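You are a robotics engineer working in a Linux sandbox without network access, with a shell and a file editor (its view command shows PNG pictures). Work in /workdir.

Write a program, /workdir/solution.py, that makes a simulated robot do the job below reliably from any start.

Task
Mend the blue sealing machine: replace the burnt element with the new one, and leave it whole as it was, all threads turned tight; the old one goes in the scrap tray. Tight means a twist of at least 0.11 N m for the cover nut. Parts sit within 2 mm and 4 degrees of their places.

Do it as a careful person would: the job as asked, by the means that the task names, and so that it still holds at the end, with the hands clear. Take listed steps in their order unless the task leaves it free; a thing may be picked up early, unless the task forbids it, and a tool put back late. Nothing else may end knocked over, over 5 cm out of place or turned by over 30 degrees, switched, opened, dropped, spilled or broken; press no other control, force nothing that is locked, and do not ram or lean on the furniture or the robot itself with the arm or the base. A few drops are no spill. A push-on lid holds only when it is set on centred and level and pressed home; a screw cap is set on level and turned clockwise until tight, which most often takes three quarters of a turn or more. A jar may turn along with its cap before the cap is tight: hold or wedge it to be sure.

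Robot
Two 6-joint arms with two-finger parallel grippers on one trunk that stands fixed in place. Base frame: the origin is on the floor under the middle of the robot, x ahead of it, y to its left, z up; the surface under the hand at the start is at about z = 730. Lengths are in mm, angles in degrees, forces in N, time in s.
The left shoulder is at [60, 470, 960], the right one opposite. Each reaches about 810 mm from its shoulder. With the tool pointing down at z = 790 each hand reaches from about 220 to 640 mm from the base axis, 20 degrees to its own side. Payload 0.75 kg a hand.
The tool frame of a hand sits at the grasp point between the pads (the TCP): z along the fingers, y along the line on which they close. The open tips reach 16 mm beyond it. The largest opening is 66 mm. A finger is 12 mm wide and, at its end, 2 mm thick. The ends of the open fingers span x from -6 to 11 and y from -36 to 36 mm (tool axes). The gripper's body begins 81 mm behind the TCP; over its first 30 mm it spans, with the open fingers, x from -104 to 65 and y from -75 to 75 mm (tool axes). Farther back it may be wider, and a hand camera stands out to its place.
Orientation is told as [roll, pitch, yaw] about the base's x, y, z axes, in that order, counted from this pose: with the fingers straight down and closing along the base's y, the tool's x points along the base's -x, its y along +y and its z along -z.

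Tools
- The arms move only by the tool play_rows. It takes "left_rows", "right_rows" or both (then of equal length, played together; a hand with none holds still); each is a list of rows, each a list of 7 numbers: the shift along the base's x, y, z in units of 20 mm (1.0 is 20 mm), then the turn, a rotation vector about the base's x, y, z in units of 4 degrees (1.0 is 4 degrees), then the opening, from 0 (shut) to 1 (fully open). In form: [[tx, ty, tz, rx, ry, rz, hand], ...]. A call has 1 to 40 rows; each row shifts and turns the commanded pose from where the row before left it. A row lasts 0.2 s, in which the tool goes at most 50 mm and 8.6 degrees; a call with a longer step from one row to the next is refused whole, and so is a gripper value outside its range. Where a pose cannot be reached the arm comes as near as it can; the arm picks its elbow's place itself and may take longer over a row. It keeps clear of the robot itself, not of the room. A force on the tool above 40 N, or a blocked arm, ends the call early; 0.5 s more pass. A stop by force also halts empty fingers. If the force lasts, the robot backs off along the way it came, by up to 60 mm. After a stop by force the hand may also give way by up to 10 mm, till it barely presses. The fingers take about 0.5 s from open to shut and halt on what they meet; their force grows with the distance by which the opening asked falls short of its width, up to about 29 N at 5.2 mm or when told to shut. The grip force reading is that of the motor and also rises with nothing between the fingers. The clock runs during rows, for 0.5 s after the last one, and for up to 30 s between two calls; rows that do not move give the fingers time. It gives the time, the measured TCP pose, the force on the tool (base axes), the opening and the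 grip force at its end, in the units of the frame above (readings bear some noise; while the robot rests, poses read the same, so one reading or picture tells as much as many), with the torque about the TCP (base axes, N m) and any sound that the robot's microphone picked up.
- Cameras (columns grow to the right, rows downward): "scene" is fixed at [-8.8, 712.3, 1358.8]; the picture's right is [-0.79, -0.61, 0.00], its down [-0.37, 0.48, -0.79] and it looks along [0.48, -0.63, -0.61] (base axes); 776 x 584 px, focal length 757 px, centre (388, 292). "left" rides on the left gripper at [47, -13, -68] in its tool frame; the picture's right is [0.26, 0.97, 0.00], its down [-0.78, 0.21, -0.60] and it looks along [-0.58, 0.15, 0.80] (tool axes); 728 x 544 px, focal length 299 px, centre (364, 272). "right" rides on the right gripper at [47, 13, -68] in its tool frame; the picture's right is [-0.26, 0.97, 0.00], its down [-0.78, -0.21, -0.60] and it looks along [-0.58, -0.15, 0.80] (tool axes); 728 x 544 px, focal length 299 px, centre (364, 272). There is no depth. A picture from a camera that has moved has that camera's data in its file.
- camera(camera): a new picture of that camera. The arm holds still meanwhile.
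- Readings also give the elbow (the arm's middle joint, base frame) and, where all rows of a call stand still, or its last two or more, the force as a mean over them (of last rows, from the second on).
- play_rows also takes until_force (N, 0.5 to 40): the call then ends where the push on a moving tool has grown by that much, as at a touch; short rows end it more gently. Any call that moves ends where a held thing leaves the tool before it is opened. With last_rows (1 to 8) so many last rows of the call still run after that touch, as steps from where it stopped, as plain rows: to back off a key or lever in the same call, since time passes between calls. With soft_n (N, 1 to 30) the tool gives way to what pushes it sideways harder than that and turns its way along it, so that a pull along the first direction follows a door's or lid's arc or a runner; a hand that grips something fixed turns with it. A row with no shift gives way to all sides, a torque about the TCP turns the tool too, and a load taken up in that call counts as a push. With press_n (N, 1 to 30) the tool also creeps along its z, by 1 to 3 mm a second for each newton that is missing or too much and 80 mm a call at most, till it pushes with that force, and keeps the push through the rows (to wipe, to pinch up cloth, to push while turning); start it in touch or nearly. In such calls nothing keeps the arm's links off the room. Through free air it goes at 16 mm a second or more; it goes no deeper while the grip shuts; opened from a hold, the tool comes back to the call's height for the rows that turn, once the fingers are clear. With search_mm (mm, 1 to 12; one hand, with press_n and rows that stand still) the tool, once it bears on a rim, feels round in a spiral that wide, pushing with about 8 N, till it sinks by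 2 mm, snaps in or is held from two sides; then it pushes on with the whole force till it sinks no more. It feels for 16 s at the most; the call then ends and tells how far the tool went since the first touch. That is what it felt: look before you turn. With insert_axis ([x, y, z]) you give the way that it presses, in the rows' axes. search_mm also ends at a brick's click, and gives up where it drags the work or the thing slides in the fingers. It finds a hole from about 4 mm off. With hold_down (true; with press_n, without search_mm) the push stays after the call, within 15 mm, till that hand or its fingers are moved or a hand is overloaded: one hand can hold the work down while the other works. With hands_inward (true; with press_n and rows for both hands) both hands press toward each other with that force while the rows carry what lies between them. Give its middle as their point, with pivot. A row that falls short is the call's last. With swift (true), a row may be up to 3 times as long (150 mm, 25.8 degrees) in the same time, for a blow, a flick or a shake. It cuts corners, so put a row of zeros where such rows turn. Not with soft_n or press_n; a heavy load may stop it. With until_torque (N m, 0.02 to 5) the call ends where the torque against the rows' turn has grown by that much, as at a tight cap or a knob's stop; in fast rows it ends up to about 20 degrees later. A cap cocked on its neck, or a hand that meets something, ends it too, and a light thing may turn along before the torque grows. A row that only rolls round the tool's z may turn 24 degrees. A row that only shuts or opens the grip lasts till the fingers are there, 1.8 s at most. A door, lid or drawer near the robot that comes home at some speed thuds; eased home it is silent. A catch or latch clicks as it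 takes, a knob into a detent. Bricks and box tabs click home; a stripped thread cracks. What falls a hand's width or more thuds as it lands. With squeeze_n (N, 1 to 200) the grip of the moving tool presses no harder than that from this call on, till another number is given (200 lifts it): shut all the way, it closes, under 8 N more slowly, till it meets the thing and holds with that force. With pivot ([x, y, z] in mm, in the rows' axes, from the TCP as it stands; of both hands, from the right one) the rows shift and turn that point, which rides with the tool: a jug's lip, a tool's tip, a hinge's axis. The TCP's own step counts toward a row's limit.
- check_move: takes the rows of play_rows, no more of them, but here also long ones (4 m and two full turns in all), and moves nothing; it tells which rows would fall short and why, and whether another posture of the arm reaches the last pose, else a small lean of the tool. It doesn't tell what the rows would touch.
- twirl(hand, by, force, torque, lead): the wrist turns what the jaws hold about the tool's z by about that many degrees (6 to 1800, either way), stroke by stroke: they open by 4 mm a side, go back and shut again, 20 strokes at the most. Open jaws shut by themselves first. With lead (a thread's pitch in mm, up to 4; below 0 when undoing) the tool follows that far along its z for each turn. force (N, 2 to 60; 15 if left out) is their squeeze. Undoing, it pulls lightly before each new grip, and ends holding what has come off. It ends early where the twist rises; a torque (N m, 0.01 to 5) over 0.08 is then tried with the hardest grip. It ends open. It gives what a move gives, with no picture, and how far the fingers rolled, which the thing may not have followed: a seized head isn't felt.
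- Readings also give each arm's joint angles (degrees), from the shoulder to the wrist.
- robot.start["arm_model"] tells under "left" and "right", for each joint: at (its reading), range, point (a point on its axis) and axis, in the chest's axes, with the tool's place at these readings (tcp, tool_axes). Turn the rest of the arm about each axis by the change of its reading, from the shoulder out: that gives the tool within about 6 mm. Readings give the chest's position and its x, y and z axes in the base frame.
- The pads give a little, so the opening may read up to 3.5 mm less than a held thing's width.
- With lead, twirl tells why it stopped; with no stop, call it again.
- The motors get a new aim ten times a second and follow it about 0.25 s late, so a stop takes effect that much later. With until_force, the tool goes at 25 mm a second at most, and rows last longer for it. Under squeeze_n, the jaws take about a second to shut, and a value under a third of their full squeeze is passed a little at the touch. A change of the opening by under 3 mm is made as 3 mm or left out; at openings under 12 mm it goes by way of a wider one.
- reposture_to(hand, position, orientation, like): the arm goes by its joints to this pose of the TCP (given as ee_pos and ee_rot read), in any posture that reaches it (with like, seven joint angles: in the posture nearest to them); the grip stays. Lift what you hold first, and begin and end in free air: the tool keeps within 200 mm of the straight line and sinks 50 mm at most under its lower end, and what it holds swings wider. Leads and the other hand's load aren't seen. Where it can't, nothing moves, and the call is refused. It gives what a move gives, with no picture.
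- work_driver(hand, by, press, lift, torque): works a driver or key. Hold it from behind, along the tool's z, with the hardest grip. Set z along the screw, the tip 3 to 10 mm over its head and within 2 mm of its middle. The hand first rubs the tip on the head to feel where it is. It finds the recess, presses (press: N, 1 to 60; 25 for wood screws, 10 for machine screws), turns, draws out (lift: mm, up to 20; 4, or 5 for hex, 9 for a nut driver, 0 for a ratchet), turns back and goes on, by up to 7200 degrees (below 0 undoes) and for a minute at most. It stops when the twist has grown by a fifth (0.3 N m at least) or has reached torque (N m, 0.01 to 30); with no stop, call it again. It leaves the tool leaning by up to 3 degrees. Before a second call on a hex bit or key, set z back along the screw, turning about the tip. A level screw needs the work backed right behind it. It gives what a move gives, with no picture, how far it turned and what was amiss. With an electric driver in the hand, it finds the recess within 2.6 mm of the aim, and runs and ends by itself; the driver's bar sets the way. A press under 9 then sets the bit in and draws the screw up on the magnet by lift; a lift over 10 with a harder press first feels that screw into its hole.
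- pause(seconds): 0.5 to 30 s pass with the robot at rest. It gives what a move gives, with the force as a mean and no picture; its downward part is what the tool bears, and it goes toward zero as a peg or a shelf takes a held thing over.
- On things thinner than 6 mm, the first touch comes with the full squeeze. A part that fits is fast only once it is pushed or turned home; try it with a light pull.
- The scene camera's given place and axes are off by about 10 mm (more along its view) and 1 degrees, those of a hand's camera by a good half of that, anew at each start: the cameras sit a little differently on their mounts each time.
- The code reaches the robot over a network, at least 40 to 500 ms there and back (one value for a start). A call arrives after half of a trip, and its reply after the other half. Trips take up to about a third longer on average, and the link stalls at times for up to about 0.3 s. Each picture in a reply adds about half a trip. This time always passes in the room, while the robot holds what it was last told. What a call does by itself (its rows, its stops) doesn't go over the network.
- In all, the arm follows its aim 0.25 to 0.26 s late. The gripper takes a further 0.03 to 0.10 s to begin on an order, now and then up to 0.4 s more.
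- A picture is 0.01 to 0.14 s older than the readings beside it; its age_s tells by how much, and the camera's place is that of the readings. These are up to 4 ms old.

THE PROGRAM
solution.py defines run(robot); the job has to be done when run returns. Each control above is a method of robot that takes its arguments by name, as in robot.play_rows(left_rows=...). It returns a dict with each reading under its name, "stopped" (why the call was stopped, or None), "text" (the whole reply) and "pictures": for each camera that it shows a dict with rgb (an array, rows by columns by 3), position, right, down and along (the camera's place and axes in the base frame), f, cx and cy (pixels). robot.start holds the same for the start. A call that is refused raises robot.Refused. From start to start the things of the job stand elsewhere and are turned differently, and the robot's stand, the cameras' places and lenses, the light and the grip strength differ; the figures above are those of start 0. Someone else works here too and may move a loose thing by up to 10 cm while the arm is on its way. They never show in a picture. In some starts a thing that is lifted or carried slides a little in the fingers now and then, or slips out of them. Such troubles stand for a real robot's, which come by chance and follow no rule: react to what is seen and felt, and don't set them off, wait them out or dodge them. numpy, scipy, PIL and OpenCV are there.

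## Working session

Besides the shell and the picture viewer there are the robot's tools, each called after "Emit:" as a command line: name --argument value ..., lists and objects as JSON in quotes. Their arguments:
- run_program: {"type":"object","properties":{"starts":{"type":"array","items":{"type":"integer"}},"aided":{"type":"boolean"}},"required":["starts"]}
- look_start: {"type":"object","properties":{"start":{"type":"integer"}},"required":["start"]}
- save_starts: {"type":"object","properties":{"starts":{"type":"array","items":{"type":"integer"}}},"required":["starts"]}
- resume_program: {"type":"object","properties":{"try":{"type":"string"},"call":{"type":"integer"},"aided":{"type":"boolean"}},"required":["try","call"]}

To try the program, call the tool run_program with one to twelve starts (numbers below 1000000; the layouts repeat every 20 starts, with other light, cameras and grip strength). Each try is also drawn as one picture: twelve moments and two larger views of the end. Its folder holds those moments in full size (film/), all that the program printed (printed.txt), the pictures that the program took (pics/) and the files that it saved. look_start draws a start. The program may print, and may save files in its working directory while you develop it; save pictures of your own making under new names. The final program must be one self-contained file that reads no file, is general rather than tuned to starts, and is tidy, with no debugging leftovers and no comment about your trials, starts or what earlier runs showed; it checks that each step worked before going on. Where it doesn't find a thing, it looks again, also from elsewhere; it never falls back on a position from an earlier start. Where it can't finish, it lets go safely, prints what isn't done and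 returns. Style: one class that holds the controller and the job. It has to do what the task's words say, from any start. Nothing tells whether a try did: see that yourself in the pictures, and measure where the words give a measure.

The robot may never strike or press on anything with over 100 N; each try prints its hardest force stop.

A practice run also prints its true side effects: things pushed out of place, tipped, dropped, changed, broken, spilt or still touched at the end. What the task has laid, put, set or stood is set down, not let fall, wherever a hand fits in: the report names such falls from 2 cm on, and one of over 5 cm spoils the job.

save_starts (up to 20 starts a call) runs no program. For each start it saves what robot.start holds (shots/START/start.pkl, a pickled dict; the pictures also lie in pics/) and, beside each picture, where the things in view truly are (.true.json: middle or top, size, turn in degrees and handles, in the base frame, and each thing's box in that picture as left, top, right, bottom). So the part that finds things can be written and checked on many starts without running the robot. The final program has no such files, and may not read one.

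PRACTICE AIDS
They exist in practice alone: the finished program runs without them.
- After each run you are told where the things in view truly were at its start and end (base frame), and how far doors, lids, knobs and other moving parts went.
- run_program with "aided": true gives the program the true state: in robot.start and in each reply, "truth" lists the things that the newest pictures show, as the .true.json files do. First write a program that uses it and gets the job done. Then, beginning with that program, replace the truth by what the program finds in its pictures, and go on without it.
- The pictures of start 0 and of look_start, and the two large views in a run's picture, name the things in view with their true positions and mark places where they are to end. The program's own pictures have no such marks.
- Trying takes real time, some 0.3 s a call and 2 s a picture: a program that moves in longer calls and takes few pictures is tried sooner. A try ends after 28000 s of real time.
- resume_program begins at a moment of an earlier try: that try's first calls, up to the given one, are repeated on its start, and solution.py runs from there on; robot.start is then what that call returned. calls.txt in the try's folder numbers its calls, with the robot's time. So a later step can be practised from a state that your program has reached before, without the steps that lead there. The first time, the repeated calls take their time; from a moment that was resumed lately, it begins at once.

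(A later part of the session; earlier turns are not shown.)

```bash
cd /workdir && sed -n 1,48p runs/077_start508/log.txt | cut -c1-230
```

```text
      . [274] t=655.0 p=[-70.38   3.45 141.61] yaw=0.3 tilt=[-0.31 -0.31] F=[-1.2, 0.4, -1.1] M=[0.04, -0.08, -0.07] w=66.0 g=0.0 lag=[-0.01 -0.42  0.1  -0.08  0.    0.02] sag=[ 0.   -0.47  0.23  0.    0.    0.  ] q=[45 22 95  2 6
      . [275] t=656.6 p=[-71.23   2.32 144.58] yaw=0.4 tilt=[-0.59 -0.63] F=[0.2, 1.0, -4.0] M=[0.05, -0.08, -0.05] w=66.0 g=0.0 lag=[-0.   -1.17 -0.13 -0.05 -0.25  0.11] sag=[ 0.   -0.47  0.23  0.    0.    0.  ] q=[45 21 95  2 66
      . [276] t=658.7 p=[-69.37   4.36 146.74] yaw=-0.2 tilt=[0.18 0.22] F=[5.2, 5.7, -1.4] M=[-0.05, 0.05, 0.17] w=66.0 g=0.0 lag=[ 0.   -0.97  0.62  0.05 -0.21  0.23] sag=[ 0.   -0.47  0.23  0.    0.    0.  ] q=[45 21 95  2 65 4
look 68 [277] board:0.83/405[ 0.19 -0.01 -0.  ] sealer:0.72/148[0.38 1.22 0.04] cover:0.89/258[-0.19  0.43 -0.08  0.01 -0.08  0.01]
      . [278] t=667.3 p=[-80.38   7.43  61.87] yaw=-88.5 tilt=[ 2.16 -4.33] F=[1.0, -0.4, 2.8] M=[-0.04, 0.15, 0.07] w=34.1 g=0.0 lag=[ 0.24  0.43  0.28 -0.24  0.02  0.55] sag=[ 0.   -0.47  0.23  0.    0.    0.  ] q=[ 48  30  99  
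look 69 [279] board:0.93/250[-0.02  0.08 -0.05] sealer:0.93/31[ 0.13  1.19 -0.09] cover:0.93/218[-1.01 -0.54  1.48 -0.01 -0.9  -0.03]
      . [280] t=670.0 p=[-81.27   5.69  50.53] yaw=-88.6 tilt=[ 2.77 -4.72] F=[1.0, 0.2, 3.0] M=[-0.1, 0.1, 0.1] w=34.1 g=0.1 lag=[ 0.26  0.27  0.58 -0.21 -0.3   0.46] sag=[ 0.   -0.42  0.23  0.    0.    0.  ] q=[ 49  31 100  -4  
look 70 [281] board:0.92/239[ 0.12  0.02 -0.01] sealer:0.90/28[ 0.07  1.09 -0.1 ] cover:0.91/211[-0.16 -0.03 -0.31 -0.05 -0.06  0.  ]
      . [282] t=673.5 p=[-80.98   4.49  40.17] yaw=-88.8 tilt=[ 2.78 -4.95] F=[-4.3, -3.5, 8.9] M=[-0.05, 0.28, 0.07] w=34.1 g=0.2 lag=[-0.11  0.69  0.74 -0.19 -1.14  0.28] sag=[ 0.   -0.42  0.23  0.    0.    0.  ] q=[ 49  32 100 
      . [283] t=675.2 p=[-80.98   4.59  40.17] yaw=-88.8 tilt=[ 2.78 -4.95] F=[1.5, 0.3, 2.0] M=[0.13, 0.02, 0.08] w=33.8 g=0.1 lag=[-0.   -0.07  0.44  0.22 -0.08 -0.01] sag=[ 0.   -0.42  0.23  0.    0.    0.  ] q=[ 49  32 100  -5
look 71 [284] board:0.77/283[ 0.5  -0.   -0.17] sealer:0.57/7[ 0.22  0.81 -0.09] cover:0.76/276[ 1.08 -0.29  1.55  1.14 -5.82 -1.11]
      . [285] t=677.9 p=[-81.28   4.77  39.81] yaw=-89.0 tilt=[ 2.6  -4.83] F=[-1.1, -0.7, 1.3] M=[0.13, -0.07, 0.04] w=22.3 g=23.7 lag=[-0.03 -0.05  0.35  0.13  0.05 -0.17] sag=[ 0.   -0.42  0.23  0.    0.    0.  ] q=[ 49  32 100
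      . [286] t=681.1 p=[-82.96   4.33  54.35] yaw=-89.3 tilt=[ 2.13 -4.99] F=[0.0, 0.1, -5.9] M=[0.01, -0.12, -0.08] w=22.0 g=24.0 lag=[-0.04 -1.26 -0.13 -0.08 -0.1  -0.51] sag=[ 0.   -0.42  0.23  0.    0.    0.  ] q=[ 49  30 100
   [287] stopped in row 40 (right hand): the held thing left the tool; the commanded pose is now the measured one
      . [287] t=690.9 p=[-111.82 -380.98   53.66] yaw=-90.3 tilt=[ 0.74 -1.45] F=[2.8, -1.8, -0.3] M=[0.01, 0.08, 0.07] w=0.0 g=18.3 lag=[ 0.   -0.42  0.23  0.    0.    0.  ] sag=[ 0.   -0.42  0.23  0.    0.    0.  ] q=[-16   9 13
== MISHAP park ('cover',) RuntimeError('a move was stopped in row 40 (right hand): the held thing left the tool; the commanded pose is now the measured one') move <- travel <- put <- park <- wrapped
   truth 
== checkpoint mishap3 287 690.9
      . [288] t=692.4 p=[-113.06 -380.17   54.02] yaw=-90.4 tilt=[ 0.33 -1.17] F=[-2.1, 1.7, -0.5] M=[-0.07, -0.06, -0.06] w=0.0 g=19.3 lag=[ 0.02 -0.37  0.28 -0.33 -0.57  0.2 ] sag=[ 0.   -0.42  0.23  0.    0.    0.  ] q=[-16   9
      . [289] t=694.2 p=[-112.83 -380.64   54.03] yaw=-90.2 tilt=[ 0.33 -1.37] F=[2.0, -1.5, -2.1] M=[0.08, 0.11, 0.05] w=8.1 g=0.1 lag=[-0.03 -0.39  0.31  0.02 -0.53  0.05] sag=[ 0.   -0.42  0.23  0.    0.    0.  ] q=[-16   9 138
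      . [290] t=698.4 p=[-113.57 -380.24  145.47] yaw=-90.5 tilt=[ 0.76 -1.41] F=[1.0, 0.2, -4.0] M=[-0.07, -0.09, -0.1] w=8.1 g=0.0 lag=[-0.08 -0.61 -0.54  0.07  0.04 -0.66] sag=[ 0.   -0.42  0.23  0.    0.    0.  ] q=[-16  -6 13
      . [291] t=705.3 p=[-102.29 -379.4   145.13] yaw=0.2 tilt=[ 0.04 -0.64] F=[-5.4, 1.4, -0.4] M=[-0.09, -0.08, -0.08] w=65.7 g=0.1 lag=[-0.53  0.56 -0.9   0.92  0.27 -1.53] sag=[ 0.   -0.42  0.23  0.    0.    0.  ] q=[-16  -4 1
spot 72 [293] cover in board of 2 0.96 [-113.79 -382.95   -0.26] yaw -0.2 tilt 0.0
spot 73 [293] cover in board of 4 0.97 [-113.79 -382.79   -0.25] yaw -0.2 tilt 0.6
look 74 [293] board:0.96/251[-0.27 -0.11 -0.26] sealer:0.00/0[0. 0. 0.] cover:0.96/251[-0.    0.03 -0.02 -0.01]
   truth 
== checkpoint park_cover 293 706.5
      . [294] t=718.6 p=[-156.08   40.44  216.09] yaw=0.1 tilt=[-0.61 -0.11] F=[-4.3, -6.1, -1.7] M=[0.06, -0.11, 0.1] w=65.7 g=0.0 lag=[ 0.28  0.21 -0.51 -0.22  0.29  0.68] sag=[0. 0. 0. 0. 0. 0.] q=[57 12 95  2 75 55]
look 75 [295] board:0.93/120[ 0.36 -0.03 -0.19] sealer:0.93/120[0.59 0.93 0.06]
      . [296] t=724.6 p=[ 10.    -0.94 142.14] yaw=-0.2 tilt=[-0.42 -0.54] F=[-8.2, -5.9, -0.5] M=[0.05, -0.11, -0.07] w=65.7 g=0.3 lag=[-0.14  0.12 -0.18 -0.08 -0.17 -0.39] sag=[0.   0.   0.   0.   0.   0.06] q=[38 32 78  2 72 37
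look 76 [297] board:0.96/367[ 0.03 -0.1   0.02] sealer:0.96/367[-0.07  0.49 -0.06]
      . [298] t=728.7 p=[ -1.06  88.77 106.32] yaw=-0.1 tilt=[-0.35 -0.14] F=[0.6, 0.5, 3.0] M=[-0.08, 0.05, 0.07] w=26.7 g=0.0 lag=[ 0.2   0.09  0.31  0.09 -0.07  0.27] sag=[0.   0.   0.   0.   0.   0.06] q=[46 45 60  2 76 44]
look 77 [299] board:0.92/154[-0.06 -0.22 -0.5 ] sealer:0.92/154[ 0.61 -0.05 -0.12]
      . [300] t=731.1 p=[ 0.51 87.55 99.61] yaw=0.1 tilt=[-0.09  0.02] F=[1.9, 1.0, 3.0] M=[-0.01, 0.13, 0.09] w=26.7 g=0.0 lag=[ 0.38  0.13  0.36 -0.33 -0.2   0.69] sag=[0.   0.   0.   0.   0.   0.06] q=[46 45 62  2 74 45]
look 78 [301] board:0.93/143[ 0.07 -0.12 -0.5 ] sealer:0.93/143[-0.16  0.16 -0.02]
      . [302] t=733.5 p=[-0.77 86.3  82.49] yaw=-0.3 tilt=[-0.09 -0.53] F=[1.8, 0.9, 6.3] M=[-0.13, 0.17, 0.12] w=26.7 g=0.5 lag=[ 0.34  0.41  0.1  -0.01 -0.15  0.25] sag=[0.   0.   0.   0.   0.   0.07] q=[46 47 63  1 72 45]
      . [303] t=735.1 p=[-0.34 88.19 84.75] yaw=-0.1 tilt=[-0.19 -0.25] F=[-3.5, -4.6, -1.7] M=[0.04, -0.16, -0.13] w=26.7 g=0.1 lag=[-0.01 -0.97  0.03  0.2  -0.36 -0.32] sag=[0.   0.   0.   0.   0.   0.07] q=[46 47 62  2 72 45]
      . [304] t=736.8 p=[-0.25 88.29 85.06] yaw=-0.0 tilt=[-0.1  -0.15] F=[2.0, 2.1, -1.6] M=[-0.07, -0.01, -0.1] w=26.7 g=0.1 lag=[-0.1  -1.2   0.59  0.23 -0.55 -0.39] sag=[ 0.   -0.12  0.    0.   -0.04  0.07] q=[46 47 62  2 72 4
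look 79 [305] board:0.85/142[-0.41  0.06 -0.45] sealer:0.85/142[-0.01  0.01  0.03]
      . [306] t=739.5 p=[-0.08 88.14 85.32] yaw=-0.2 tilt=[-0.15 -0.13] F=[8.2, 9.2, 0.3] M=[-0.2, 0.03, -0.05] w=15.2 g=24.1 lag=[ 0.02 -1.09  0.41  0.01 -0.4  -0.39] sag=[ 0.   -0.35  0.04  0.   -0.23  0.07] q=[46 46 62  2 72 45
   [307] heard: pop
      . [307] t=741.1 p=[ 0.04 88.74 88.11] yaw=-0.4 tilt=[-0.15  0.06] F=[-0.7, -1.1, -5.5] M=[0.02, -0.14, -0.03] w=15.2 g=24.4 lag=[ 0.04 -1.64 -0.64  0.35 -0.37  0.01] sag=[ 0.   -0.35  0.04  0.   -0.23  0.07] q=[46 46 62  2 7
      . [308] t=742.7 p=[  3.32  93.88 100.77] yaw=-0.7 tilt=[0.53 1.67] F=[3.9, 3.6, -2.8] M=[-0.14, 0.04, 0.05] w=15.2 g=23.8 lag=[ 0.13 -1.44 -0.22  0.05 -0.23  0.02] sag=[ 0.   -0.35  0.04  0.   -0.23  0.07] q=[46 45 62  3 72 
      . [309] t=746.4 p=[  0.92  87.1  116.42] yaw=-0.1 tilt=[ 0.07 -0.17] F=[0.4, -0.3, -4.7] M=[0.11, -0.02, 0.02] w=15.2 g=24.1 lag=[ 0.3  -1.33 -0.57 -0.05  0.18 -0.12] sag=[ 0.   -0.35  0.04  0.   -0.23  0.07] q=[46 44 61  2 
      . [310] t=751.4 p=[-151.17  124.3    40.63] yaw=0.1 tilt=[0.14 0.3 ] F=[-0.5, 1.1, 2.3] M=[-0.06, 0.08, -0.02] w=15.2 g=24.3 lag=[-0.24  0.06  0.76  0.27 -0.48 -0.16] sag=[ 0.   -0.35  0.04  0.   -0.23  0.07] q=[62 40 85  2 
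look 80 [311] board:0.55/7[ 0.77  0.08 -0.02] sealer:0.55/7[ 0.73 -0.   -0.19] cap 1:0.84/28[-0.04 -0.15  0.12]
      . [312] t=753.8 p=[-152.98  120.77   22.92] yaw=0.1 tilt=[-0.26  0.16] F=[-0.5, 2.4, 1.6] M=[-0.17, -0.01, -0.1] w=15.2 g=24.3 lag=[-0.36  0.08  0.4   0.06 -0.05 -0.38] sag=[ 0.   -0.35  0.21  0.   -0.23  0.07] q=[62 41 86  
      . [313] t=756.0 p=[-149.65  120.5    17.58] yaw=0.1 tilt=[0.12 0.37] F=[-1.9, -2.0, 2.6] M=[-0.09, 0.09, -0.11] w=15.2 g=24.2 lag=[-0.2   0.42 -0.29 -0.15  0.19 -0.29] sag=[ 0.   -0.35  0.21  0.   -0.23  0.07] q=[62 42 86  2
```

View /workdir/runs/077_start508/film.png

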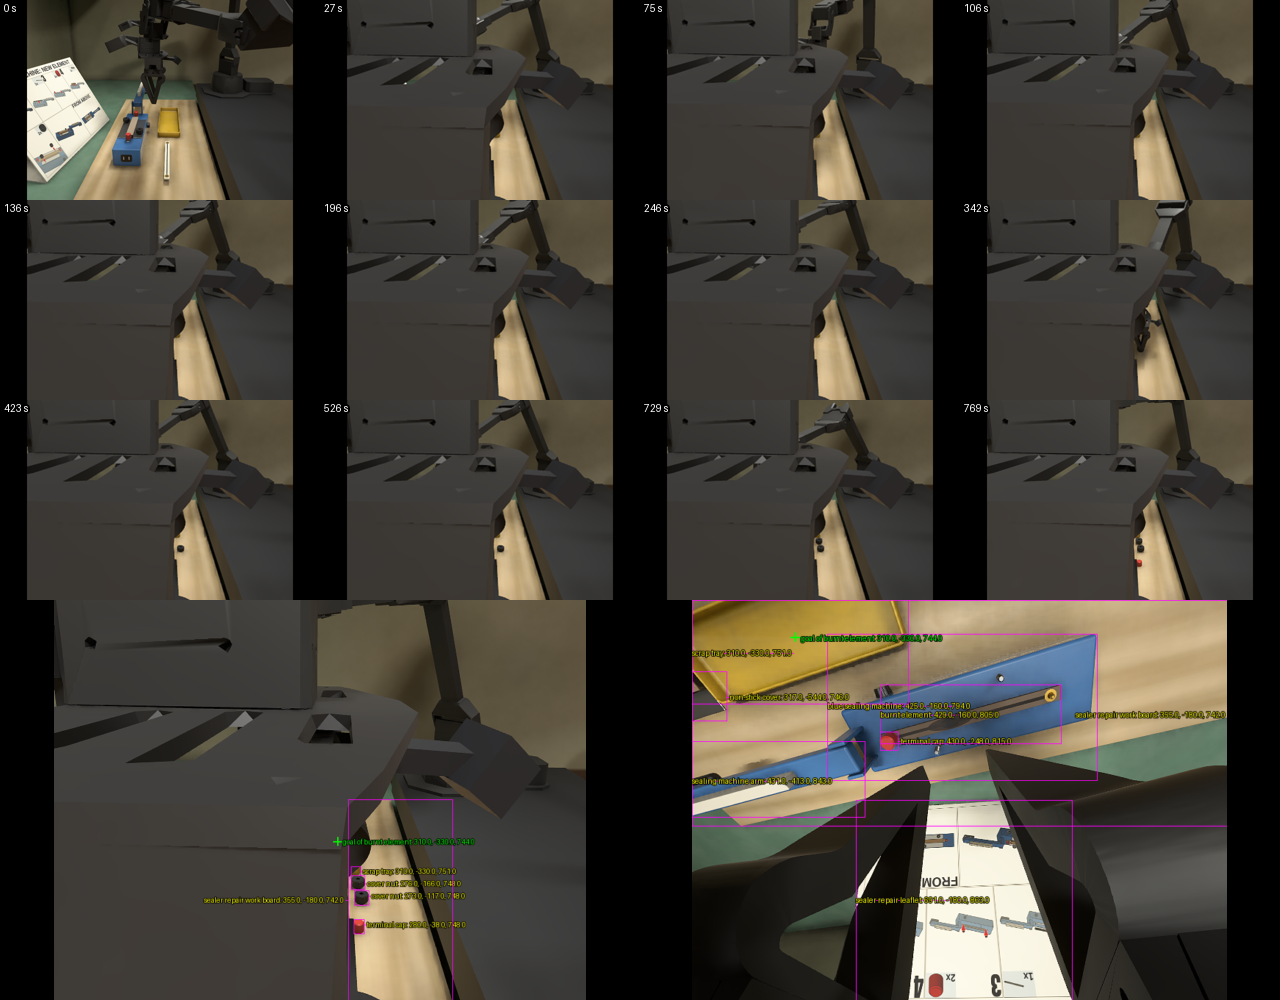

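```bash
cd /workdir && mkdir -p dev/old/c14a && cp dev/vis.py dev/model.py dev/job.py dev/old/c14a/ && cat dev/final.sh dev/mfinal.py && bash dev/final.sh && awk 'length>120{print FILENAME": "FNR": "length}' solution.py; wc solution.py; python3 -m pyflakes solution.py 2>&1 | head; sed -n 1,24p solution.py; sed -n 86,150p solution.py; sed -n 284,372p solution.py
```

```text
#!/bin/bash
cd /workdir; cat dev/vis.py dev/model.py dev/job.py dev/mfinal.py > solution.py; python3 -m py_compile solution.py


def run(robot):
    Mender(robot).run()
 1544  9500 78023 solution.py
python3.13: No module named pyflakes
"""Mends the blue sealing machine: takes it apart, scraps the burnt element, fits the new one and closes it again.

Things are found by their colours and then measured by laying the outlines of their shapes on the pictures' edges.
Lengths are in mm, angles in degrees, forces in N; a pose is a 4 x 4 matrix.
"""
import itertools

import cv2
import numpy as np
from scipy.spatial import ConvexHull
from scipy.spatial.transform import Rotation


# ---- poses ----

def turn(vector):
    """Rotation matrix of a rotation vector in degrees."""
    return Rotation.from_rotvec(vector, degrees=True).as_matrix()


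def turn_vector(matrix):
    return Rotation.from_matrix(matrix).as_rotvec(degrees=True)


# ---- shapes and their outlines in a picture ----

def solid(corners, colour=None, keep=None, hides=True, under=(), spacing=1.5):
    """A convex shape: its faces, and points along its edges that may show as its outline.

    The outline is an edge of the colour, where keep(x, y, z) holds and no part named in under covers it.
    """
    corners = np.asarray(corners, float)
    hull = ConvexHull(corners)
    samples = []
    for face, neighbours in enumerate(hull.neighbors):
        for k, other in enumerate(neighbours):
            first, second = hull.equations[face, :3], hull.equations[other, :3]
            if other < face or first @ second > 1 - 1e-7:
                continue
            a, b = corners[np.delete(hull.simplices[face], k)]
            length = np.linalg.norm(b - a)
            count = int(np.ceil(length / spacing))
            for t in (np.arange(count) + 0.5) / count:
                samples.append([*(a + t * (b - a)), *((b - a) / length), *first, *second, length / count / spacing])
    samples = np.array(samples)
    samples = samples[samples[:, 12] > 0.05]
    if keep is not None:
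        samples = samples[keep(*samples[:, :3].T)]
    return {"planes": np.unique(hull.equations.round(6), axis=0), "samples": samples, "corners": corners,
            "colour": colour, "hides": hides, "under": under}


def box(low, high, radius=0.0):
    """The corners of a box with rounded edges."""
    low, high = np.array(low, float) + radius, np.array(high, float) - radius
    arc = np.radians(np.linspace(0, 90, 5))
    octant = np.array([[np.cos(a) * np.cos(b), np.sin(a) * np.cos(b), np.sin(b)] for a in arc for b in arc])
    signs = np.array([[x, y, z] for x in (-1, 1) for y in (-1, 1) for z in (-1, 1)])
    points = [np.where(sign < 0, low, high) + radius * octant * sign for sign in signs]
    return np.unique(np.vstack(points).round(6), axis=0)


def lathe(profile, at=(0, 0), sides=40):
    """The corners of a round body with a profile of radii and heights."""
    angles = np.arange(sides) * 2 * np.pi / sides
    return [[at[0] + r * np.cos(a), at[1] + r * np.sin(a), z] for r, z in profile for a in angles]


def project(view, points):
    return points[..., :2] / np.maximum(points[..., 2:], 1e-3) * view["f"] + view["centre"]


def rays(view, pixels):
    slopes = (np.asarray(pixels, float) - view["centre"]) / view["f"]
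    return np.concatenate([slopes, np.ones_like(slopes[..., :1])], axis=-1)


def hidden(shape, pose, points):
    """Which of the points (camera frame) lie behind or within the shape."""
    back = inverse(pose)
    eye, normals, offsets = back[:3, 3], shape["planes"][:, :3], shape["planes"][:, 3]
    rate = (apply(back, points) - eye) @ normals.T
    rate[np.abs(rate) < 1e-9] = 1e-9
    cross = -(normals @ eye + offsets) / rate
    enter = np.where(rate < 0, cross, 0).max(axis=1)
    leave = np.where(rate > 0, cross, 1).min(axis=1)
    return np.maximum(enter, 0) < np.minimum(leave, 1)




# ---- seeking a thing by its colours ----

def guessed(guess):
    """Pose of a guess: a position, two tilts and a yaw."""
    return frame(guess[:3], Rotation.from_euler("xyz", guess[3:], degrees=True).as_matrix())


def scatter(middle, extents, count):
    """Guesses strewn evenly round a middle."""
    return middle + np.random.default_rng(0).uniform(-1, 1, (count, 6)) * extents


def likeness(view, colour):
    """How much each pixel looks like a colour, from 0 to 1; pale and dark go by its surroundings."""
    if colour.startswith("not "):
        return 1 - likeness(view, colour[4:])
    if colour not in ("pale", "dark"):
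        return shade(view["soft"], colour)
    around = cv2.medianBlur(view["soft"].clip(0, 255).astype(np.uint8), 81).astype(np.float32)
    return np.clip(2.5 * contrast(view["soft"], around, colour) - 0.5, 0, 1)


def mark_scorer(view, camera, marks, screens=()):
    """A function that tells, for guesses of a thing's pose, how well the picture shows its marks.

    A mark is a colour and points in the thing's frame. Points behind a screen or off the picture count a little.
    """
    coarse = np.stack(np.meshgrid(*(np.arange(2, size, 4) for size in view["size"])), axis=-1)
    blind = np.zeros(coarse.shape[:2], np.uint8)
    for shape, pose in screens:
        blind |= hidden(shape, pose, 1000 * rays(view, coarse.reshape(-1, 2))).reshape(blind.shape)
    blind = cv2.resize(blind, view["size"].tolist(), interpolation=cv2.INTER_NEAREST)
    planes = [np.pad(np.where(blind, 0.4, likeness(view, colour)), 1, constant_values=0.4) for colour, _ in marks]
    back = inverse(camera)

    def score(guesses):
        if len(guesses) > 10000:
            return np.concatenate([score(part) for part in np.array_split(guesses, 20)])
        axes = back[:3, :3] @ Rotation.from_euler("xyz", guesses[:, 3:], degrees=True).as_matrix()
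        scores = np.ones(len(guesses))
        for plane, (_, points) in zip(planes, marks):
            pixels = project(view, np.array(points) @ axes.transpose(0, 2, 1) + apply(back, guesses[:, None, :3]))
            pixels = np.rint(pixels.clip(-1, view["size"])).astype(int) + 1
            scores *= 0.05 + 0.95 * plane[pixels[..., 1], pixels[..., 0]].mean(1)
        return scores ** (1 / len(marks))

    return score


def leaders(guesses, scores, count):
    """So many of the best guesses that differ in place or face opposite ways, and their scores."""
    chosen, left = [], np.argsort(-scores)[:20000]
    while len(left) and len(chosen) < count:
        chosen.append(left[0])
        apart = guesses[left] - guesses[left[0]]
        left = left[(np.hypot(apart[:, 0], apart[:, 1]) > 18) | (np.cos(np.radians(apart[:, 5])) < -0.5)]
    return guesses[chosen], scores[chosen]


def climb(score, guesses, strides, count):
    """Improves the best guesses by random steps that get shorter; gives so many leaders."""
    chance = np.random.default_rng(0)
    guesses, scores = leaders(guesses, score(guesses), 60)
    for share in 0.85 ** np.arange(16):
        trials = guesses[:, None] + share * np.array(strides) * chance.normal(size=(len(guesses), 40, 6))
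        trials[:, 0] = guesses
        scores = score(trials.reshape(-1, 6)).reshape(len(guesses), -1)
        guesses, scores = trials[np.arange(len(trials)), scores.argmax(1)], scores.max(1)
    return leaders(guesses, scores, count)


def dots(xs, ys, z):
    return [(x, y, z) for x in xs for y in ys]


def patch(x, y):
    """Points all over a rectangle on the ground."""
    return dots(np.linspace(-x, x, 9), np.linspace(-y, y, 13), 0)


def rim(x, y, z):
    """Points round a rectangle, as many on its ends as on its sides."""
    shares = np.linspace(-0.85, 0.85, 7)
    return dots((-x, x), shares * y, z) + dots(shares * x, (-y, y), z)


# ---- the things of the job and the arm ----
```

Emit:
run_program --starts '[600,601,602,603,604,605,606,607,608,609,610,611]'

```text
start 600: the program ran to its end; ended at 1330 s after 709 calls; force stops 0; side effects: none; picture: runs/078_start600/film.png
truly, at the start (base frame, mm): new element middle [265.0, 300.0, 756.0], turned -90.0 degrees; non-stick cover middle [380.0, 190.0, 803.0], turned -90.0 degrees; terminal cap middle [380.0, 278.0, 815.0], turned -90.0 degrees; terminal cap middle [380.0, 102.0, 815.0], turned -90.0 degrees; cover nut middle [352.0, 232.0, 807.0], turned -90.0 degrees; cover nut middle [408.0, 148.0, 807.0], turned -90.0 degrees; burnt element middle [380.0, 190.0, 805.0], turned -90.0 degrees; sealing machine arm middle [380.0, -63.0, 843.0], turned to 178.0 degrees (shut 0.0, open 178.0); scrap tray middle [260.0, 20.0, 751.0], turned -90.0 degrees; blue sealing machine middle [376.0, 190.0, 794.0], turned -90.0 degrees; sealer repair work board middle [305.0, 170.0, 742.0], turned -90.0 degrees; sealer repair leaflet middle [647.0, 193.0, 863.0], turned -79.0 degrees
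truly, at the end (base frame, mm): new element middle [379.0, 192.0, 805.0], turned -90.0 degrees; non-stick cover middle [379.0, 192.0, 803.0], turned -90.0 degrees; terminal cap middle [379.0, 279.0, 815.0], turned -115.0 degrees; terminal cap middle [380.0, 103.0, 815.0], turned -89.0 degrees; cover nut middle [351.0, 233.0, 807.0], turned 103.0 degrees; cover nut middle [408.0, 149.0, 807.0], turned 87.0 degrees; burnt element middle [262.0, 18.0, 746.0], turned -90.0 degrees; blue sealing machine middle [375.0, 191.0, 794.0], turned -90.0 degrees; sealer repair work board middle [305.0, 170.0, 742.0], turned -90.0 degrees; sealing machine arm middle [380.0, -61.0, 843.0], turned to 178.0 degrees (shut 0.0, open 178.0); scrap tray middle [259.0, 20.0, 751.0], turned -90.0 degrees; sealer repair leaflet middle [647.0, 193.0, 863.0], turned -79.0 degrees
truly, parts that move: sealing machine arm turns from 0 (shut) to 178 (open) degrees: 178 at the start, 178 to 178 on the way, 178 at the end; kitchen scale tare button slides from 0 (shut) to 2 (open) mm: -0 at the start, -0 to -0 on the way, -0 at the end
The sealer is mended.

start 601: the program ran to its end; ended at 1429 s after 700 calls; force stops 0; side effects: none; picture: runs/078_start601/film.png
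truly, at the start (base frame, mm): new element middle [265.0, 350.0, 756.0], turned -90.0 degrees; non-stick cover middle [380.0, 240.0, 803.0], turned -90.0 degrees; terminal cap middle [380.0, 328.0, 815.0], turned -90.0 degrees; terminal cap middle [380.0, 152.0, 815.0], turned -90.0 degrees; cover nut middle [352.0, 282.0, 807.0], turned -90.0 degrees; cover nut middle [408.0, 198.0, 807.0], turned -90.0 degrees; burnt element middle [380.0, 240.0, 805.0], turned -90.0 degrees; scrap tray top [260.0, 70.0, 744.0], turned -90.0 degrees; sealing machine arm middle [380.0, -12.0, 843.0], turned to 178.0 degrees (shut 0.0, open 178.0); scrap tray middle [260.0, 70.0, 751.0], turned -90.0 degrees; sealer repair work board middle [305.0, 220.0, 742.0], turned -90.0 degrees; blue sealing machine middle [376.0, 240.0, 794.0], turned -90.0 degrees; sealer repair leaflet middle [628.0, 285.0, 863.0], turned -96.0 degrees
truly, at the end (base frame, mm): new element middle [379.0, 242.0, 805.0], turned -90.0 degrees; non-stick cover middle [379.0, 241.0, 803.0], turned -90.0 degrees; terminal cap middle [378.0, 330.0, 815.0], turned -91.0 degrees; terminal cap middle [379.0, 154.0, 815.0], turned -89.0 degrees; cover nut middle [351.0, 284.0, 807.0], turned 99.0 degrees; cover nut middle [407.0, 200.0, 807.0], turned 114.0 degrees; burnt element middle [262.0, 69.0, 746.0], turned -89.0 degrees; scrap tray top [260.0, 70.0, 744.0], turned -90.0 degrees; blue sealing machine middle [374.0, 242.0, 794.0], turned -90.0 degrees; sealer repair work board middle [305.0, 220.0, 742.0], turned -90.0 degrees; sealing machine arm middle [380.0, -11.0, 843.0], turned to 178.0 degrees (shut 0.0, open 178.0); scrap tray middle [260.0, 70.0, 751.0], turned -90.0 degrees; sealer repair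 leaflet middle [628.0, 285.0, 863.0], turned -96.0 degrees
truly, parts that move: sealing machine arm turns from 0 (shut) to 178 (open) degrees: 178 at the start, 178 to 178 on the way, 178 at the end; kitchen scale tare button slides from 0 (shut) to 2 (open) mm: -0 at the start, -0 to -0 on the way, -0 at the end
The sealer is mended.

start 602: the program ran to its end; ended at 1362 s after 684 calls; force stops 0; side effects: none; picture: runs/078_start602/film.png
truly, at the start (base frame, mm): new element middle [265.0, 300.0, 756.0], turned -90.0 degrees; non-stick cover middle [380.0, 190.0, 803.0], turned -90.0 degrees; terminal cap middle [380.0, 278.0, 815.0], turned -90.0 degrees; terminal cap middle [380.0, 102.0, 815.0], turned -90.0 degrees; cover nut middle [352.0, 232.0, 807.0], turned -90.0 degrees; cover nut middle [408.0, 148.0, 807.0], turned -90.0 degrees; burnt element middle [380.0, 190.0, 805.0], turned -90.0 degrees; scrap tray top [260.0, 20.0, 744.0], turned -90.0 degrees; sealing machine arm middle [380.0, -62.0, 843.0], turned to 178.0 degrees (shut 0.0, open 178.0); scrap tray middle [260.0, 20.0, 751.0], turned -90.0 degrees; blue sealing machine middle [376.0, 190.0, 794.0], turned -90.0 degrees; sealer repair work board middle [305.0, 170.0, 742.0], turned -90.0 degrees; sealer repair leaflet middle [630.0, 110.0, 863.0], turned -87.0 degrees
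truly, at the end (base frame, mm): new element middle [378.0, 192.0, 805.0], turned -89.0 degrees; non-stick cover middle [378.0, 193.0, 803.0], turned -89.0 degrees; terminal cap middle [376.0, 280.0, 815.0], turned -89.0 degrees; terminal cap middle [379.0, 104.0, 815.0], turned -90.0 degrees; cover nut middle [349.0, 234.0, 807.0], turned 104.0 degrees; cover nut middle [406.0, 150.0, 807.0], turned 71.0 degrees; burnt element middle [259.0, 22.0, 746.0], turned -90.0 degrees; scrap tray top [260.0, 20.0, 744.0], turned -90.0 degrees; blue sealing machine middle [373.0, 192.0, 794.0], turned -89.0 degrees; sealer repair work board middle [305.0, 170.0, 742.0], turned -90.0 degrees; sealing machine arm middle [381.0, -60.0, 843.0], turned to 178.0 degrees (shut 0.0, open 178.0); scrap tray middle [260.0, 20.0, 751.0], turned -90.0 degrees; sealer repair leaflet middle [630.0, 110.0, 863.0], turned -87.0 degrees
truly, parts that move: sealing machine arm turns from 0 (shut) to 178 (open) degrees: 178 at the start, 178 to 178 on the way, 178 at the end; kitchen scale tare button slides from 0 (shut) to 2 (open) mm: -0 at the start, -0 to -0 on the way, -0 at the end
The sealer is mended.

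start 603: the program ran to its end; ended at 1531 s after 766 calls; force stops 0; side effects: none; picture: runs/078_start603/film.png
truly, at the start (base frame, mm): new element middle [265.0, 300.0, 756.0], turned -90.0 degrees; non-stick cover middle [380.0, 190.0, 803.0], turned -90.0 degrees; terminal cap middle [380.0, 278.0, 815.0], turned -90.0 degrees; terminal cap middle [380.0, 102.0, 815.0], turned -90.0 degrees; cover nut middle [352.0, 232.0, 807.0], turned -90.0 degrees; cover nut middle [408.0, 148.0, 807.0], turned -90.0 degrees; burnt element middle [380.0, 190.0, 805.0], turned -90.0 degrees; scrap tray top [260.0, 20.0, 744.0], turned -90.0 degrees; sealing machine arm middle [380.0, -63.0, 843.0], turned to 178.0 degrees (shut 0.0, open 178.0); scrap tray middle [260.0, 20.0, 751.0], turned -90.0 degrees; blue sealing machine middle [376.0, 190.0, 794.0], turned -90.0 degrees; sealer repair work board middle [305.0, 170.0, 742.0], turned -90.0 degrees; sealer repair leaflet middle [643.0, 234.0, 863.0], turned -84.0 degrees
truly, at the end (base frame, mm): new element middle [377.0, 192.0, 805.0], turned -89.0 degrees; non-stick cover middle [377.0, 192.0, 803.0], turned -89.0 degrees; terminal cap middle [376.0, 280.0, 815.0], turned -92.0 degrees; terminal cap middle [379.0, 104.0, 815.0], turned -123.0 degrees; cover nut middle [349.0, 233.0, 807.0], turned 97.0 degrees; cover nut middle [406.0, 150.0, 807.0], turned 59.0 degrees; burnt element middle [261.0, 21.0, 746.0], turned -90.0 degrees; scrap tray top [260.0, 20.0, 744.0], turned -90.0 degrees; blue sealing machine middle [373.0, 192.0, 794.0], turned -89.0 degrees; sealer repair work board middle [305.0, 170.0, 742.0], turned -90.0 degrees; sealing machine arm middle [381.0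, -61.0, 843.0], turned to 178.0 degrees (shut 0.0, open 178.0); scrap tray middle [260.0, 20.0, 751.0], turned -90.0 degrees; sealer repair leaflet middle [643.0, 234.0, 863.0], turned -84.0 degrees
truly, parts that move: sealing machine arm turns from 0 (shut) to 178 (open) degrees: 178 at the start, 178 to 178 on the way, 178 at the end; kitchen scale tare button slides from 0 (shut) to 2 (open) mm: -0 at the start, -0 to -0 on the way, -0 at the end
The sealer is mended.

start 604: the program ran to its end; ended at 1304 s after 716 calls; force stops 0; side effects: none; picture: runs/078_start604/film.png
truly, at the start (base frame, mm): new element middle [265.0, 250.0, 756.0], turned -90.0 degrees; non-stick cover middle [380.0, 140.0, 803.0], turned -90.0 degrees; terminal cap middle [380.0, 228.0, 815.0], turned -90.0 degrees; terminal cap middle [380.0, 52.0, 815.0], turned -90.0 degrees; cover nut middle [352.0, 182.0, 807.0], turned -90.0 degrees; cover nut middle [408.0, 98.0, 807.0], turned -90.0 degrees; burnt element middle [380.0, 140.0, 805.0], turned -90.0 degrees; scrap tray top [260.0, -30.0, 744.0], turned -90.0 degrees; sealing machine arm middle [380.0, -112.0, 843.0], turned to 178.0 degrees (shut 0.0, open 178.0); scrap tray middle [260.0, -30.0, 751.0], turned -90.0 degrees; blue sealing machine middle [376.0, 140.0, 794.0], turned -90.0 degrees; sealer repair work board middle [305.0, 120.0, 742.0], turned -90.0 degrees; kitchen scale tare button middle [464.0, 745.0, 779.0], slid to -0.0 (shut 0.0, open 2.0); sealer repair leaflet middle [615.0, 116.0, 863.0], turned -92.0 degrees
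truly, at the end (base frame, mm): new element middle [378.0, 142.0, 805.0], turned -90.0 degrees; non-stick cover middle [379.0, 142.0, 803.0], turned -89.0 degrees; terminal cap middle [377.0, 230.0, 815.0], turned -89.0 degrees; terminal cap middle [379.0, 54.0, 815.0], turned -89.0 degrees; cover nut middle [350.0, 184.0, 807.0], turned 119.0 degrees; cover nut middle [407.0, 101.0, 807.0], turned 114.0 degrees; burnt element middle [262.0, -31.0, 746.0], turned -90.0 degrees; scrap tray top [261.0, -32.0, 744.0], turned -90.0 degrees; blue sealing machine middle [374.0, 142.0, 794.0], turned -89.0 degrees; sealer repair work board middle [305.0, 120.0, 742.0], turned -90.0 degrees; sealing machine arm middle [381.0, -110.0, 843.0], turned to 178.0 degrees (shut 0.0, open 178.0); sealer repair leaflet middle [615.0, 116.0, 863.0], turned -92.0 degrees; scrap tray middle [261.0, -32.0, 751.0], turned -90.0 degrees
truly, parts that move: sealing machine arm turns from 0 (shut) to 178 (open) degrees: 178 at the start, 178 to 178 on the way, 178 at the end; kitchen scale tare button slides from 0 (shut) to 2 (open) mm: -0 at the start, -0 to -0 on the way, -0 at the end
The sealer is mended.

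start 605: the program ran to its end; ended at 1269 s after 676 calls; force stops 0; side effects: none; picture: runs/078_start605/film.png
truly, at the start (base frame, mm): new element middle [265.0, 300.0, 756.0], turned -90.0 degrees; non-stick cover middle [380.0, 190.0, 803.0], turned -90.0 degrees; terminal cap middle [380.0, 278.0, 815.0], turned -90.0 degrees; terminal cap middle [380.0, 102.0, 815.0], turned -90.0 degrees; cover nut middle [352.0, 232.0, 807.0], turned -90.0 degrees; cover nut middle [408.0, 148.0, 807.0], turned -90.0 degrees; burnt element middle [380.0, 190.0, 805.0], turned -90.0 degrees; scrap tray top [260.0, 20.0, 744.0], turned -90.0 degrees; sealing machine arm middle [380.0, -63.0, 843.0], turned to 178.0 degrees (shut 0.0, open 178.0); scrap tray middle [260.0, 20.0, 751.0], turned -90.0 degrees; blue sealing machine middle [376.0, 190.0, 794.0], turned -90.0 degrees; sealer repair work board middle [305.0, 170.0, 742.0], turned -90.0 degrees; sealer repair leaflet middle [636.0, 186.0, 863.0], turned -82.0 degrees
truly, at the end (base frame, mm): new element middle [379.0, 192.0, 805.0], turned -90.0 degrees; non-stick cover middle [379.0, 192.0, 803.0], turned -90.0 degrees; terminal cap middle [379.0, 279.0, 815.0], turned -90.0 degrees; terminal cap middle [380.0, 103.0, 815.0], turned -89.0 degrees; cover nut middle [351.0, 233.0, 807.0], turned 113.0 degrees; cover nut middle [408.0, 149.0, 807.0], turned 121.0 degrees; blue sealing machine middle [375.0, 191.0, 794.0], turned -90.0 degrees; sealer repair work board middle [305.0, 170.0, 742.0], turned -90.0 degrees; sealing machine arm middle [380.0, -61.0, 843.0], turned to 178.0 degrees (shut 0.0, open 178.0); scrap tray middle [260.0, 20.0, 751.0], turned -90.0 degrees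; sealer repair leaflet middle [636.0, 186.0, 863.0], turned -82.0 degrees
truly, parts that move: sealing machine arm turns from 0 (shut) to 178 (open) degrees: 178 at the start, 178 to 178 on the way, 178 at the end; kitchen scale tare button slides from 0 (shut) to 2 (open) mm: -0 at the start, -0 to -0 on the way, -0 at the end
The sealer is mended.

start 606: the program ran to its end; ended at 1344 s after 695 calls; force stops 0; side effects: none; picture: runs/078_start606/film.png
truly, at the start (base frame, mm): new element middle [265.0, 300.0, 756.0], turned -90.0 degrees; non-stick cover middle [380.0, 190.0, 803.0], turned -90.0 degrees; terminal cap middle [380.0, 278.0, 815.0], turned -90.0 degrees; terminal cap middle [380.0, 102.0, 815.0], turned -90.0 degrees; cover nut middle [352.0, 232.0, 807.0], turned -90.0 degrees; cover nut middle [408.0, 148.0, 807.0], turned -90.0 degrees; burnt element middle [380.0, 190.0, 805.0], turned -90.0 degrees; scrap tray top [260.0, 20.0, 744.0], turned -90.0 degrees; blue sealing machine middle [376.0, 190.0, 794.0], turned -90.0 degrees; sealer repair work board middle [305.0, 170.0, 742.0], turned -90.0 degrees
truly, at the end (base frame, mm): new element middle [378.0, 192.0, 805.0], turned -90.0 degrees; non-stick cover middle [378.0, 193.0, 803.0], turned -90.0 degrees; terminal cap middle [378.0, 280.0, 815.0], turned -89.0 degrees; terminal cap middle [379.0, 104.0, 815.0], turned -90.0 degrees; cover nut middle [350.0, 234.0, 807.0], turned 102.0 degrees; cover nut middle [407.0, 150.0, 807.0], turned 103.0 degrees; burnt element middle [262.0, 19.0, 746.0], turned -90.0 degrees; scrap tray top [260.0, 20.0, 744.0], turned -90.0 degrees; blue sealing machine middle [374.0, 192.0, 794.0], turned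 -90.0 degrees; sealer repair work board middle [305.0, 170.0, 742.0], turned -90.0 degrees; sealing machine arm middle [381.0, -61.0, 843.0], turned to 178.0 degrees (shut 0.0, open 178.0); scrap tray middle [260.0, 20.0, 751.0], turned -90.0 degrees; sealer repair leaflet middle [625.0, 256.0, 863.0], turned -91.0 degrees
truly, parts that move: sealing machine arm turns from 0 (shut) to 178 (open) degrees: 178 at the start, 178 to 178 on the way, 178 at the end; kitchen scale tare button slides from 0 (shut) to 2 (open) mm: -0 at the start, -0 to -0 on the way, -0 at the end
The sealer is mended.

start 607: the program ran to its end; ended at 1614 s after 759 calls; force stops 0; side effects: none; picture: runs/078_start607/film.png
truly, at the start (base frame, mm): new element middle [315.0, -50.0, 756.0], turned -90.0 degrees; non-stick cover middle [430.0, -160.0, 803.0], turned -90.0 degrees; terminal cap middle [430.0, -72.0, 815.0], turned -90.0 degrees; terminal cap middle [430.0, -248.0, 815.0], turned -90.0 degrees; cover nut middle [402.0, -118.0, 807.0], turned -90.0 degrees; cover nut middle [458.0, -202.0, 807.0], turned -90.0 degrees; burnt element middle [430.0, -160.0, 805.0], turned -90.0 degrees; scrap tray top [310.0, -330.0, 744.0], turned -90.0 degrees; sealing machine arm middle [430.0, -413.0, 843.0], turned to 178.0 degrees (shut 0.0, open 178.0); scrap tray middle [310.0, -330.0, 751.0], turned -90.0 degrees; blue sealing machine middle [425.0, -160.0, 794.0], turned -90.0 degrees; sealer repair work board middle [355.0, -180.0, 742.0], turned -90.0 degrees; sealer repair leaflet middle [673.0, -128.0, 863.0], turned -95.0 degrees
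truly, at the end (base frame, mm): new element middle [426.0, -161.0, 805.0], turned -88.0 degrees; non-stick cover middle [426.0, -161.0, 803.0], turned -88.0 degrees; terminal cap middle [424.0, -73.0, 815.0], turned -89.0 degrees; terminal cap middle [429.0, -249.0, 815.0], turned -90.0 degrees; cover nut middle [397.0, -120.0, 807.0], turned 82.0 degrees; cover nut middle [456.0, -202.0, 807.0], turned 104.0 degrees; burnt element middle [310.0, -328.0, 746.0], turned -89.0 degrees; scrap tray top [309.0, -330.0, 744.0], turned -90.0 degrees; blue sealing machine middle [422.0, -161.0, 794.0], turned -88.0 degrees; sealer repair work board middle [355.0, -180.0, 742.0], turned -90.0 degrees; sealing machine arm middle [433.0, -413.0, 843.0], turned to 178.0 degrees (shut 0.0, open 178.0); scrap tray middle [309.0, -330.0, 751.0], turned -90.0 degrees; sealer repair leaflet middle [673.0, -128.0, 863.0], turned -95.0 degrees; kitchen scale middle [600.0, 500.0, 769.0], turned -90.0 degrees
truly, parts that move: sealing machine arm turns from 0 (shut) to 178 (open) degrees: 178 at the start, 178 to 178 on the way, 178 at the end; kitchen scale tare button slides from 0 (shut) to 2 (open) mm: -0 at the start, -0 to -0 on the way, -0 at the end
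The sealer is mended.

start 608: the program ran to its end; ended at 1376 s after 708 calls; force stops 0; side effects: none; picture: runs/078_start608/film.png
truly, at the start (base frame, mm): new element middle [315.0, -50.0, 756.0], turned -90.0 degrees; non-stick cover middle [430.0, -160.0, 803.0], turned -90.0 degrees; terminal cap middle [430.0, -72.0, 815.0], turned -90.0 degrees; terminal cap middle [430.0, -248.0, 815.0], turned -90.0 degrees; cover nut middle [402.0, -118.0, 807.0], turned -90.0 degrees; cover nut middle [458.0, -202.0, 807.0], turned -90.0 degrees; burnt element middle [430.0, -160.0, 805.0], turned -90.0 degrees; scrap tray top [310.0, -330.0, 744.0], turned -90.0 degrees; sealing machine arm middle [430.0, -412.0, 843.0], turned to 178.0 degrees (shut 0.0, open 178.0); blue sealing machine middle [426.0, -160.0, 794.0], turned -90.0 degrees; scrap tray middle [310.0, -330.0, 751.0], turned -90.0 degrees; sealer repair work board middle [355.0, -180.0, 742.0], turned -90.0 degrees; sealer repair leaflet middle [691.0, -180.0, 863.0], turned -99.0 degrees
truly, at the end (base frame, mm): new element middle [428.0, -160.0, 805.0], turned -89.0 degrees; non-stick cover middle [428.0, -161.0, 803.0], turned -89.0 degrees; terminal cap middle [426.0, -72.0, 815.0], turned -88.0 degrees; terminal cap middle [430.0, -248.0, 815.0], turned -89.0 degrees; cover nut middle [399.0, -119.0, 807.0], turned 119.0 degrees; cover nut middle [457.0, -202.0, 807.0], turned 100.0 degrees; burnt element middle [311.0, -328.0, 746.0], turned -90.0 degrees; scrap tray top [311.0, -330.0, 744.0], turned -90.0 degrees; blue sealing machine middle [423.0, -160.0, 794.0], turned -89.0 degrees; sealer repair work board middle [355.0, -180.0, 742.0], turned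 -90.0 degrees; sealing machine arm middle [432.0, -413.0, 843.0], turned to 178.0 degrees (shut 0.0, open 178.0); scrap tray middle [311.0, -330.0, 751.0], turned -90.0 degrees; sealer repair leaflet middle [691.0, -180.0, 863.0], turned -99.0 degrees; marker pen middle [510.0, 630.0, 769.0], turned -172.0 degrees; kitchen scale middle [600.0, 500.0, 769.0], turned -90.0 degrees
truly, parts that move: sealing machine arm turns from 0 (shut) to 178 (open) degrees: 178 at the start, 178 to 178 on the way, 178 at the end; kitchen scale tare button slides from 0 (shut) to 2 (open) mm: -0 at the start, -0 to -0 on the way, -0 at the end
The sealer is mended.

start 609: the program ran to its end; ended at 1264 s after 672 calls; force stops 0; side effects: none; picture: runs/078_start609/film.png
truly, at the start (base frame, mm): new element middle [265.0, 300.0, 756.0], turned -90.0 degrees; non-stick cover middle [380.0, 190.0, 803.0], turned -90.0 degrees; terminal cap middle [380.0, 278.0, 815.0], turned -90.0 degrees; terminal cap middle [380.0, 102.0, 815.0], turned -90.0 degrees; cover nut middle [352.0, 232.0, 807.0], turned -90.0 degrees; cover nut middle [408.0, 148.0, 807.0], turned -90.0 degrees; burnt element middle [380.0, 190.0, 805.0], turned -90.0 degrees; scrap tray top [260.0, 20.0, 744.0], turned -90.0 degrees; sealing machine arm middle [380.0, -63.0, 843.0], turned to 178.0 degrees (shut 0.0, open 178.0); scrap tray middle [260.0, 20.0, 751.0], turned -90.0 degrees; blue sealing machine middle [376.0, 190.0, 794.0], turned -90.0 degrees; sealer repair work board middle [305.0, 170.0, 742.0], turned -90.0 degrees; sealer repair leaflet middle [613.0, 214.0, 863.0], turned -92.0 degrees; kitchen scale tare button middle [464.0, 795.0, 779.0], slid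 to -0.0 (shut 0.0, open 2.0)
truly, at the end (base frame, mm): new element middle [378.0, 192.0, 805.0], turned -90.0 degrees; non-stick cover middle [378.0, 192.0, 803.0], turned -90.0 degrees; terminal cap middle [378.0, 279.0, 815.0], turned -90.0 degrees; terminal cap middle [379.0, 103.0, 815.0], turned -90.0 degrees; cover nut middle [350.0, 233.0, 807.0], turned 116.0 degrees; cover nut middle [407.0, 149.0, 807.0], turned 91.0 degrees; blue sealing machine middle [374.0, 191.0, 794.0], turned -90.0 degrees; sealer repair work board middle [305.0, 170.0, 742.0], turned -90.0 degrees; sealing machine arm middle [380.0, -61.0, 843.0], turned to 178.0 degrees (shut 0.0, open 178.0); sealer repair leaflet middle [613.0, 214.0, 863.0], turned -92.0 degrees
truly, parts that move: sealing machine arm turns from 0 (shut) to 178 (open) degrees: 178 at the start, 178 to 178 on the way, 178 at the end; kitchen scale tare button slides from 0 (shut) to 2 (open) mm: -0 at the start, -0 to -0 on the way, -0 at the end
The sealer is mended.

start 610: the program ran to its end; ended at 1562 s after 749 calls; force stops 0; side effects: none; picture: runs/078_start610/film.png
truly, at the start (base frame, mm): new element middle [315.0, -50.0, 756.0], turned -90.0 degrees; non-stick cover middle [430.0, -160.0, 803.0], turned -90.0 degrees; terminal cap middle [430.0, -72.0, 815.0], turned -90.0 degrees; terminal cap middle [430.0, -248.0, 815.0], turned -90.0 degrees; cover nut middle [402.0, -118.0, 807.0], turned -90.0 degrees; cover nut middle [458.0, -202.0, 807.0], turned -90.0 degrees; burnt element middle [430.0, -160.0, 805.0], turned -90.0 degrees; scrap tray top [310.0, -330.0, 744.0], turned -90.0 degrees; marker pen middle [510.0, 630.0, 769.0], turned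 -172.0 degrees; sealing machine arm middle [430.0, -413.0, 843.0], turned to 178.0 degrees (shut 0.0, open 178.0); kitchen scale tare button middle [514.0, 445.0, 779.0], slid to -0.0 (shut 0.0, open 2.0); kitchen scale middle [600.0, 500.0, 769.0], turned -90.0 degrees; scrap tray middle [310.0, -330.0, 751.0], turned -90.0 degrees; blue sealing machine middle [425.0, -160.0, 794.0], turned -90.0 degrees; sealer repair work board middle [355.0, -180.0, 742.0], turned -90.0 degrees; sealer repair leaflet middle [695.0, -189.0, 863.0], turned -98.0 degrees
truly, at the end (base frame, mm): new element middle [428.0, -161.0, 805.0], turned -89.0 degrees; non-stick cover middle [428.0, -160.0, 803.0], turned -89.0 degrees; terminal cap middle [427.0, -73.0, 815.0], turned -90.0 degrees; terminal cap middle [429.0, -249.0, 815.0], turned -89.0 degrees; cover nut middle [400.0, -119.0, 807.0], turned 123.0 degrees; cover nut middle [457.0, -202.0, 807.0], turned 86.0 degrees; burnt element middle [311.0, -329.0, 746.0], turned -90.0 degrees; scrap tray top [310.0, -330.0, 744.0], turned -90.0 degrees; blue sealing machine middle [424.0, -161.0, 794.0], turned -89.0 degrees; sealer repair work board middle [355.0, -180.0, 742.0], turned -90.0 degrees; sealing machine arm middle [431.0, -413.0, 843.0], turned to 178.0 degrees (shut 0.0, open 178.0); scrap tray middle [310.0, -330.0, 751.0], turned -90.0 degrees; kitchen scale tare button middle [514.0, 445.0, 779.0], slid to -0.0 (shut 0.0, open 2.0); sealer repair leaflet middle [695.0, -189.0, 863.0], turned -98.0 degrees; marker pen middle [510.0, 630.0, 769.0], turned -172.0 degrees; kitchen scale middle [600.0, 500.0, 769.0], turned -90.0 degrees
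truly, parts that move: sealing machine arm turns from 0 (shut) to 178 (open) degrees: 178 at the start, 178 to 178 on the way, 178 at the end; kitchen scale tare button slides from 0 (shut) to 2 (open) mm: -0 at the start, -0 to -0 on the way, -0 at the end
The sealer is mended.

start 611: the program ran to its end; ended at 1441 s after 714 calls; force stops 0; side effects: none; picture: runs/078_start611/film.png
truly, at the start (base frame, mm): new element middle [265.0, 300.0, 756.0], turned -90.0 degrees; non-stick cover middle [380.0, 190.0, 803.0], turned -90.0 degrees; terminal cap middle [380.0, 278.0, 815.0], turned -90.0 degrees; terminal cap middle [380.0, 102.0, 815.0], turned -90.0 degrees; cover nut middle [352.0, 232.0, 807.0], turned -90.0 degrees; cover nut middle [408.0, 148.0, 807.0], turned -90.0 degrees; burnt element middle [380.0, 190.0, 805.0], turned -90.0 degrees; scrap tray top [260.0, 20.0, 744.0], turned -90.0 degrees; sealing machine arm middle [380.0, -62.0, 843.0], turned to 178.0 degrees (shut 0.0, open 178.0); scrap tray middle [260.0, 20.0, 751.0], turned -90.0 degrees; blue sealing machine middle [376.0, 190.0, 794.0], turned -90.0 degrees; sealer repair work board middle [305.0, 170.0, 742.0], turned -90.0 degrees; sealer repair leaflet middle [629.0, 224.0, 863.0], turned -86.0 degrees
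truly, at the end (base frame, mm): new element middle [378.0, 192.0, 805.0], turned -89.0 degrees; non-stick cover middle [379.0, 192.0, 803.0], turned -89.0 degrees; terminal cap middle [378.0, 280.0, 815.0], turned -90.0 degrees; terminal cap middle [379.0, 104.0, 815.0], turned -89.0 degrees; cover nut middle [350.0, 233.0, 807.0], turned 118.0 degrees; cover nut middle [407.0, 150.0, 807.0], turned 77.0 degrees; burnt element middle [259.0, 18.0, 746.0], turned -90.0 degrees; scrap tray top [260.0, 20.0, 744.0], turned -90.0 degrees; blue sealing machine middle [374.0, 192.0, 794.0], turned -90.0 degrees; sealer repair work board middle [305.0, 170.0, 742.0], turned -90.0 degrees; sealing machine arm middle [381.0, -61.0, 843.0], turned to 178.0 degrees (shut 0.0, open 178.0); scrap tray middle [260.0, 20.0, 751.0], turned -90.0 degrees; sealer repair leaflet middle [629.0, 224.0, 863.0], turned -86.0 degrees
truly, parts that move: sealing machine arm turns from 0 (shut) to 178 (open) degrees: 178 at the start, 178 to 178 on the way, 178 at the end; kitchen scale tare button slides from 0 (shut) to 2 (open) mm: -0 at the start, -0 to -0 on the way, -0 at the end
The sealer is mended.
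```

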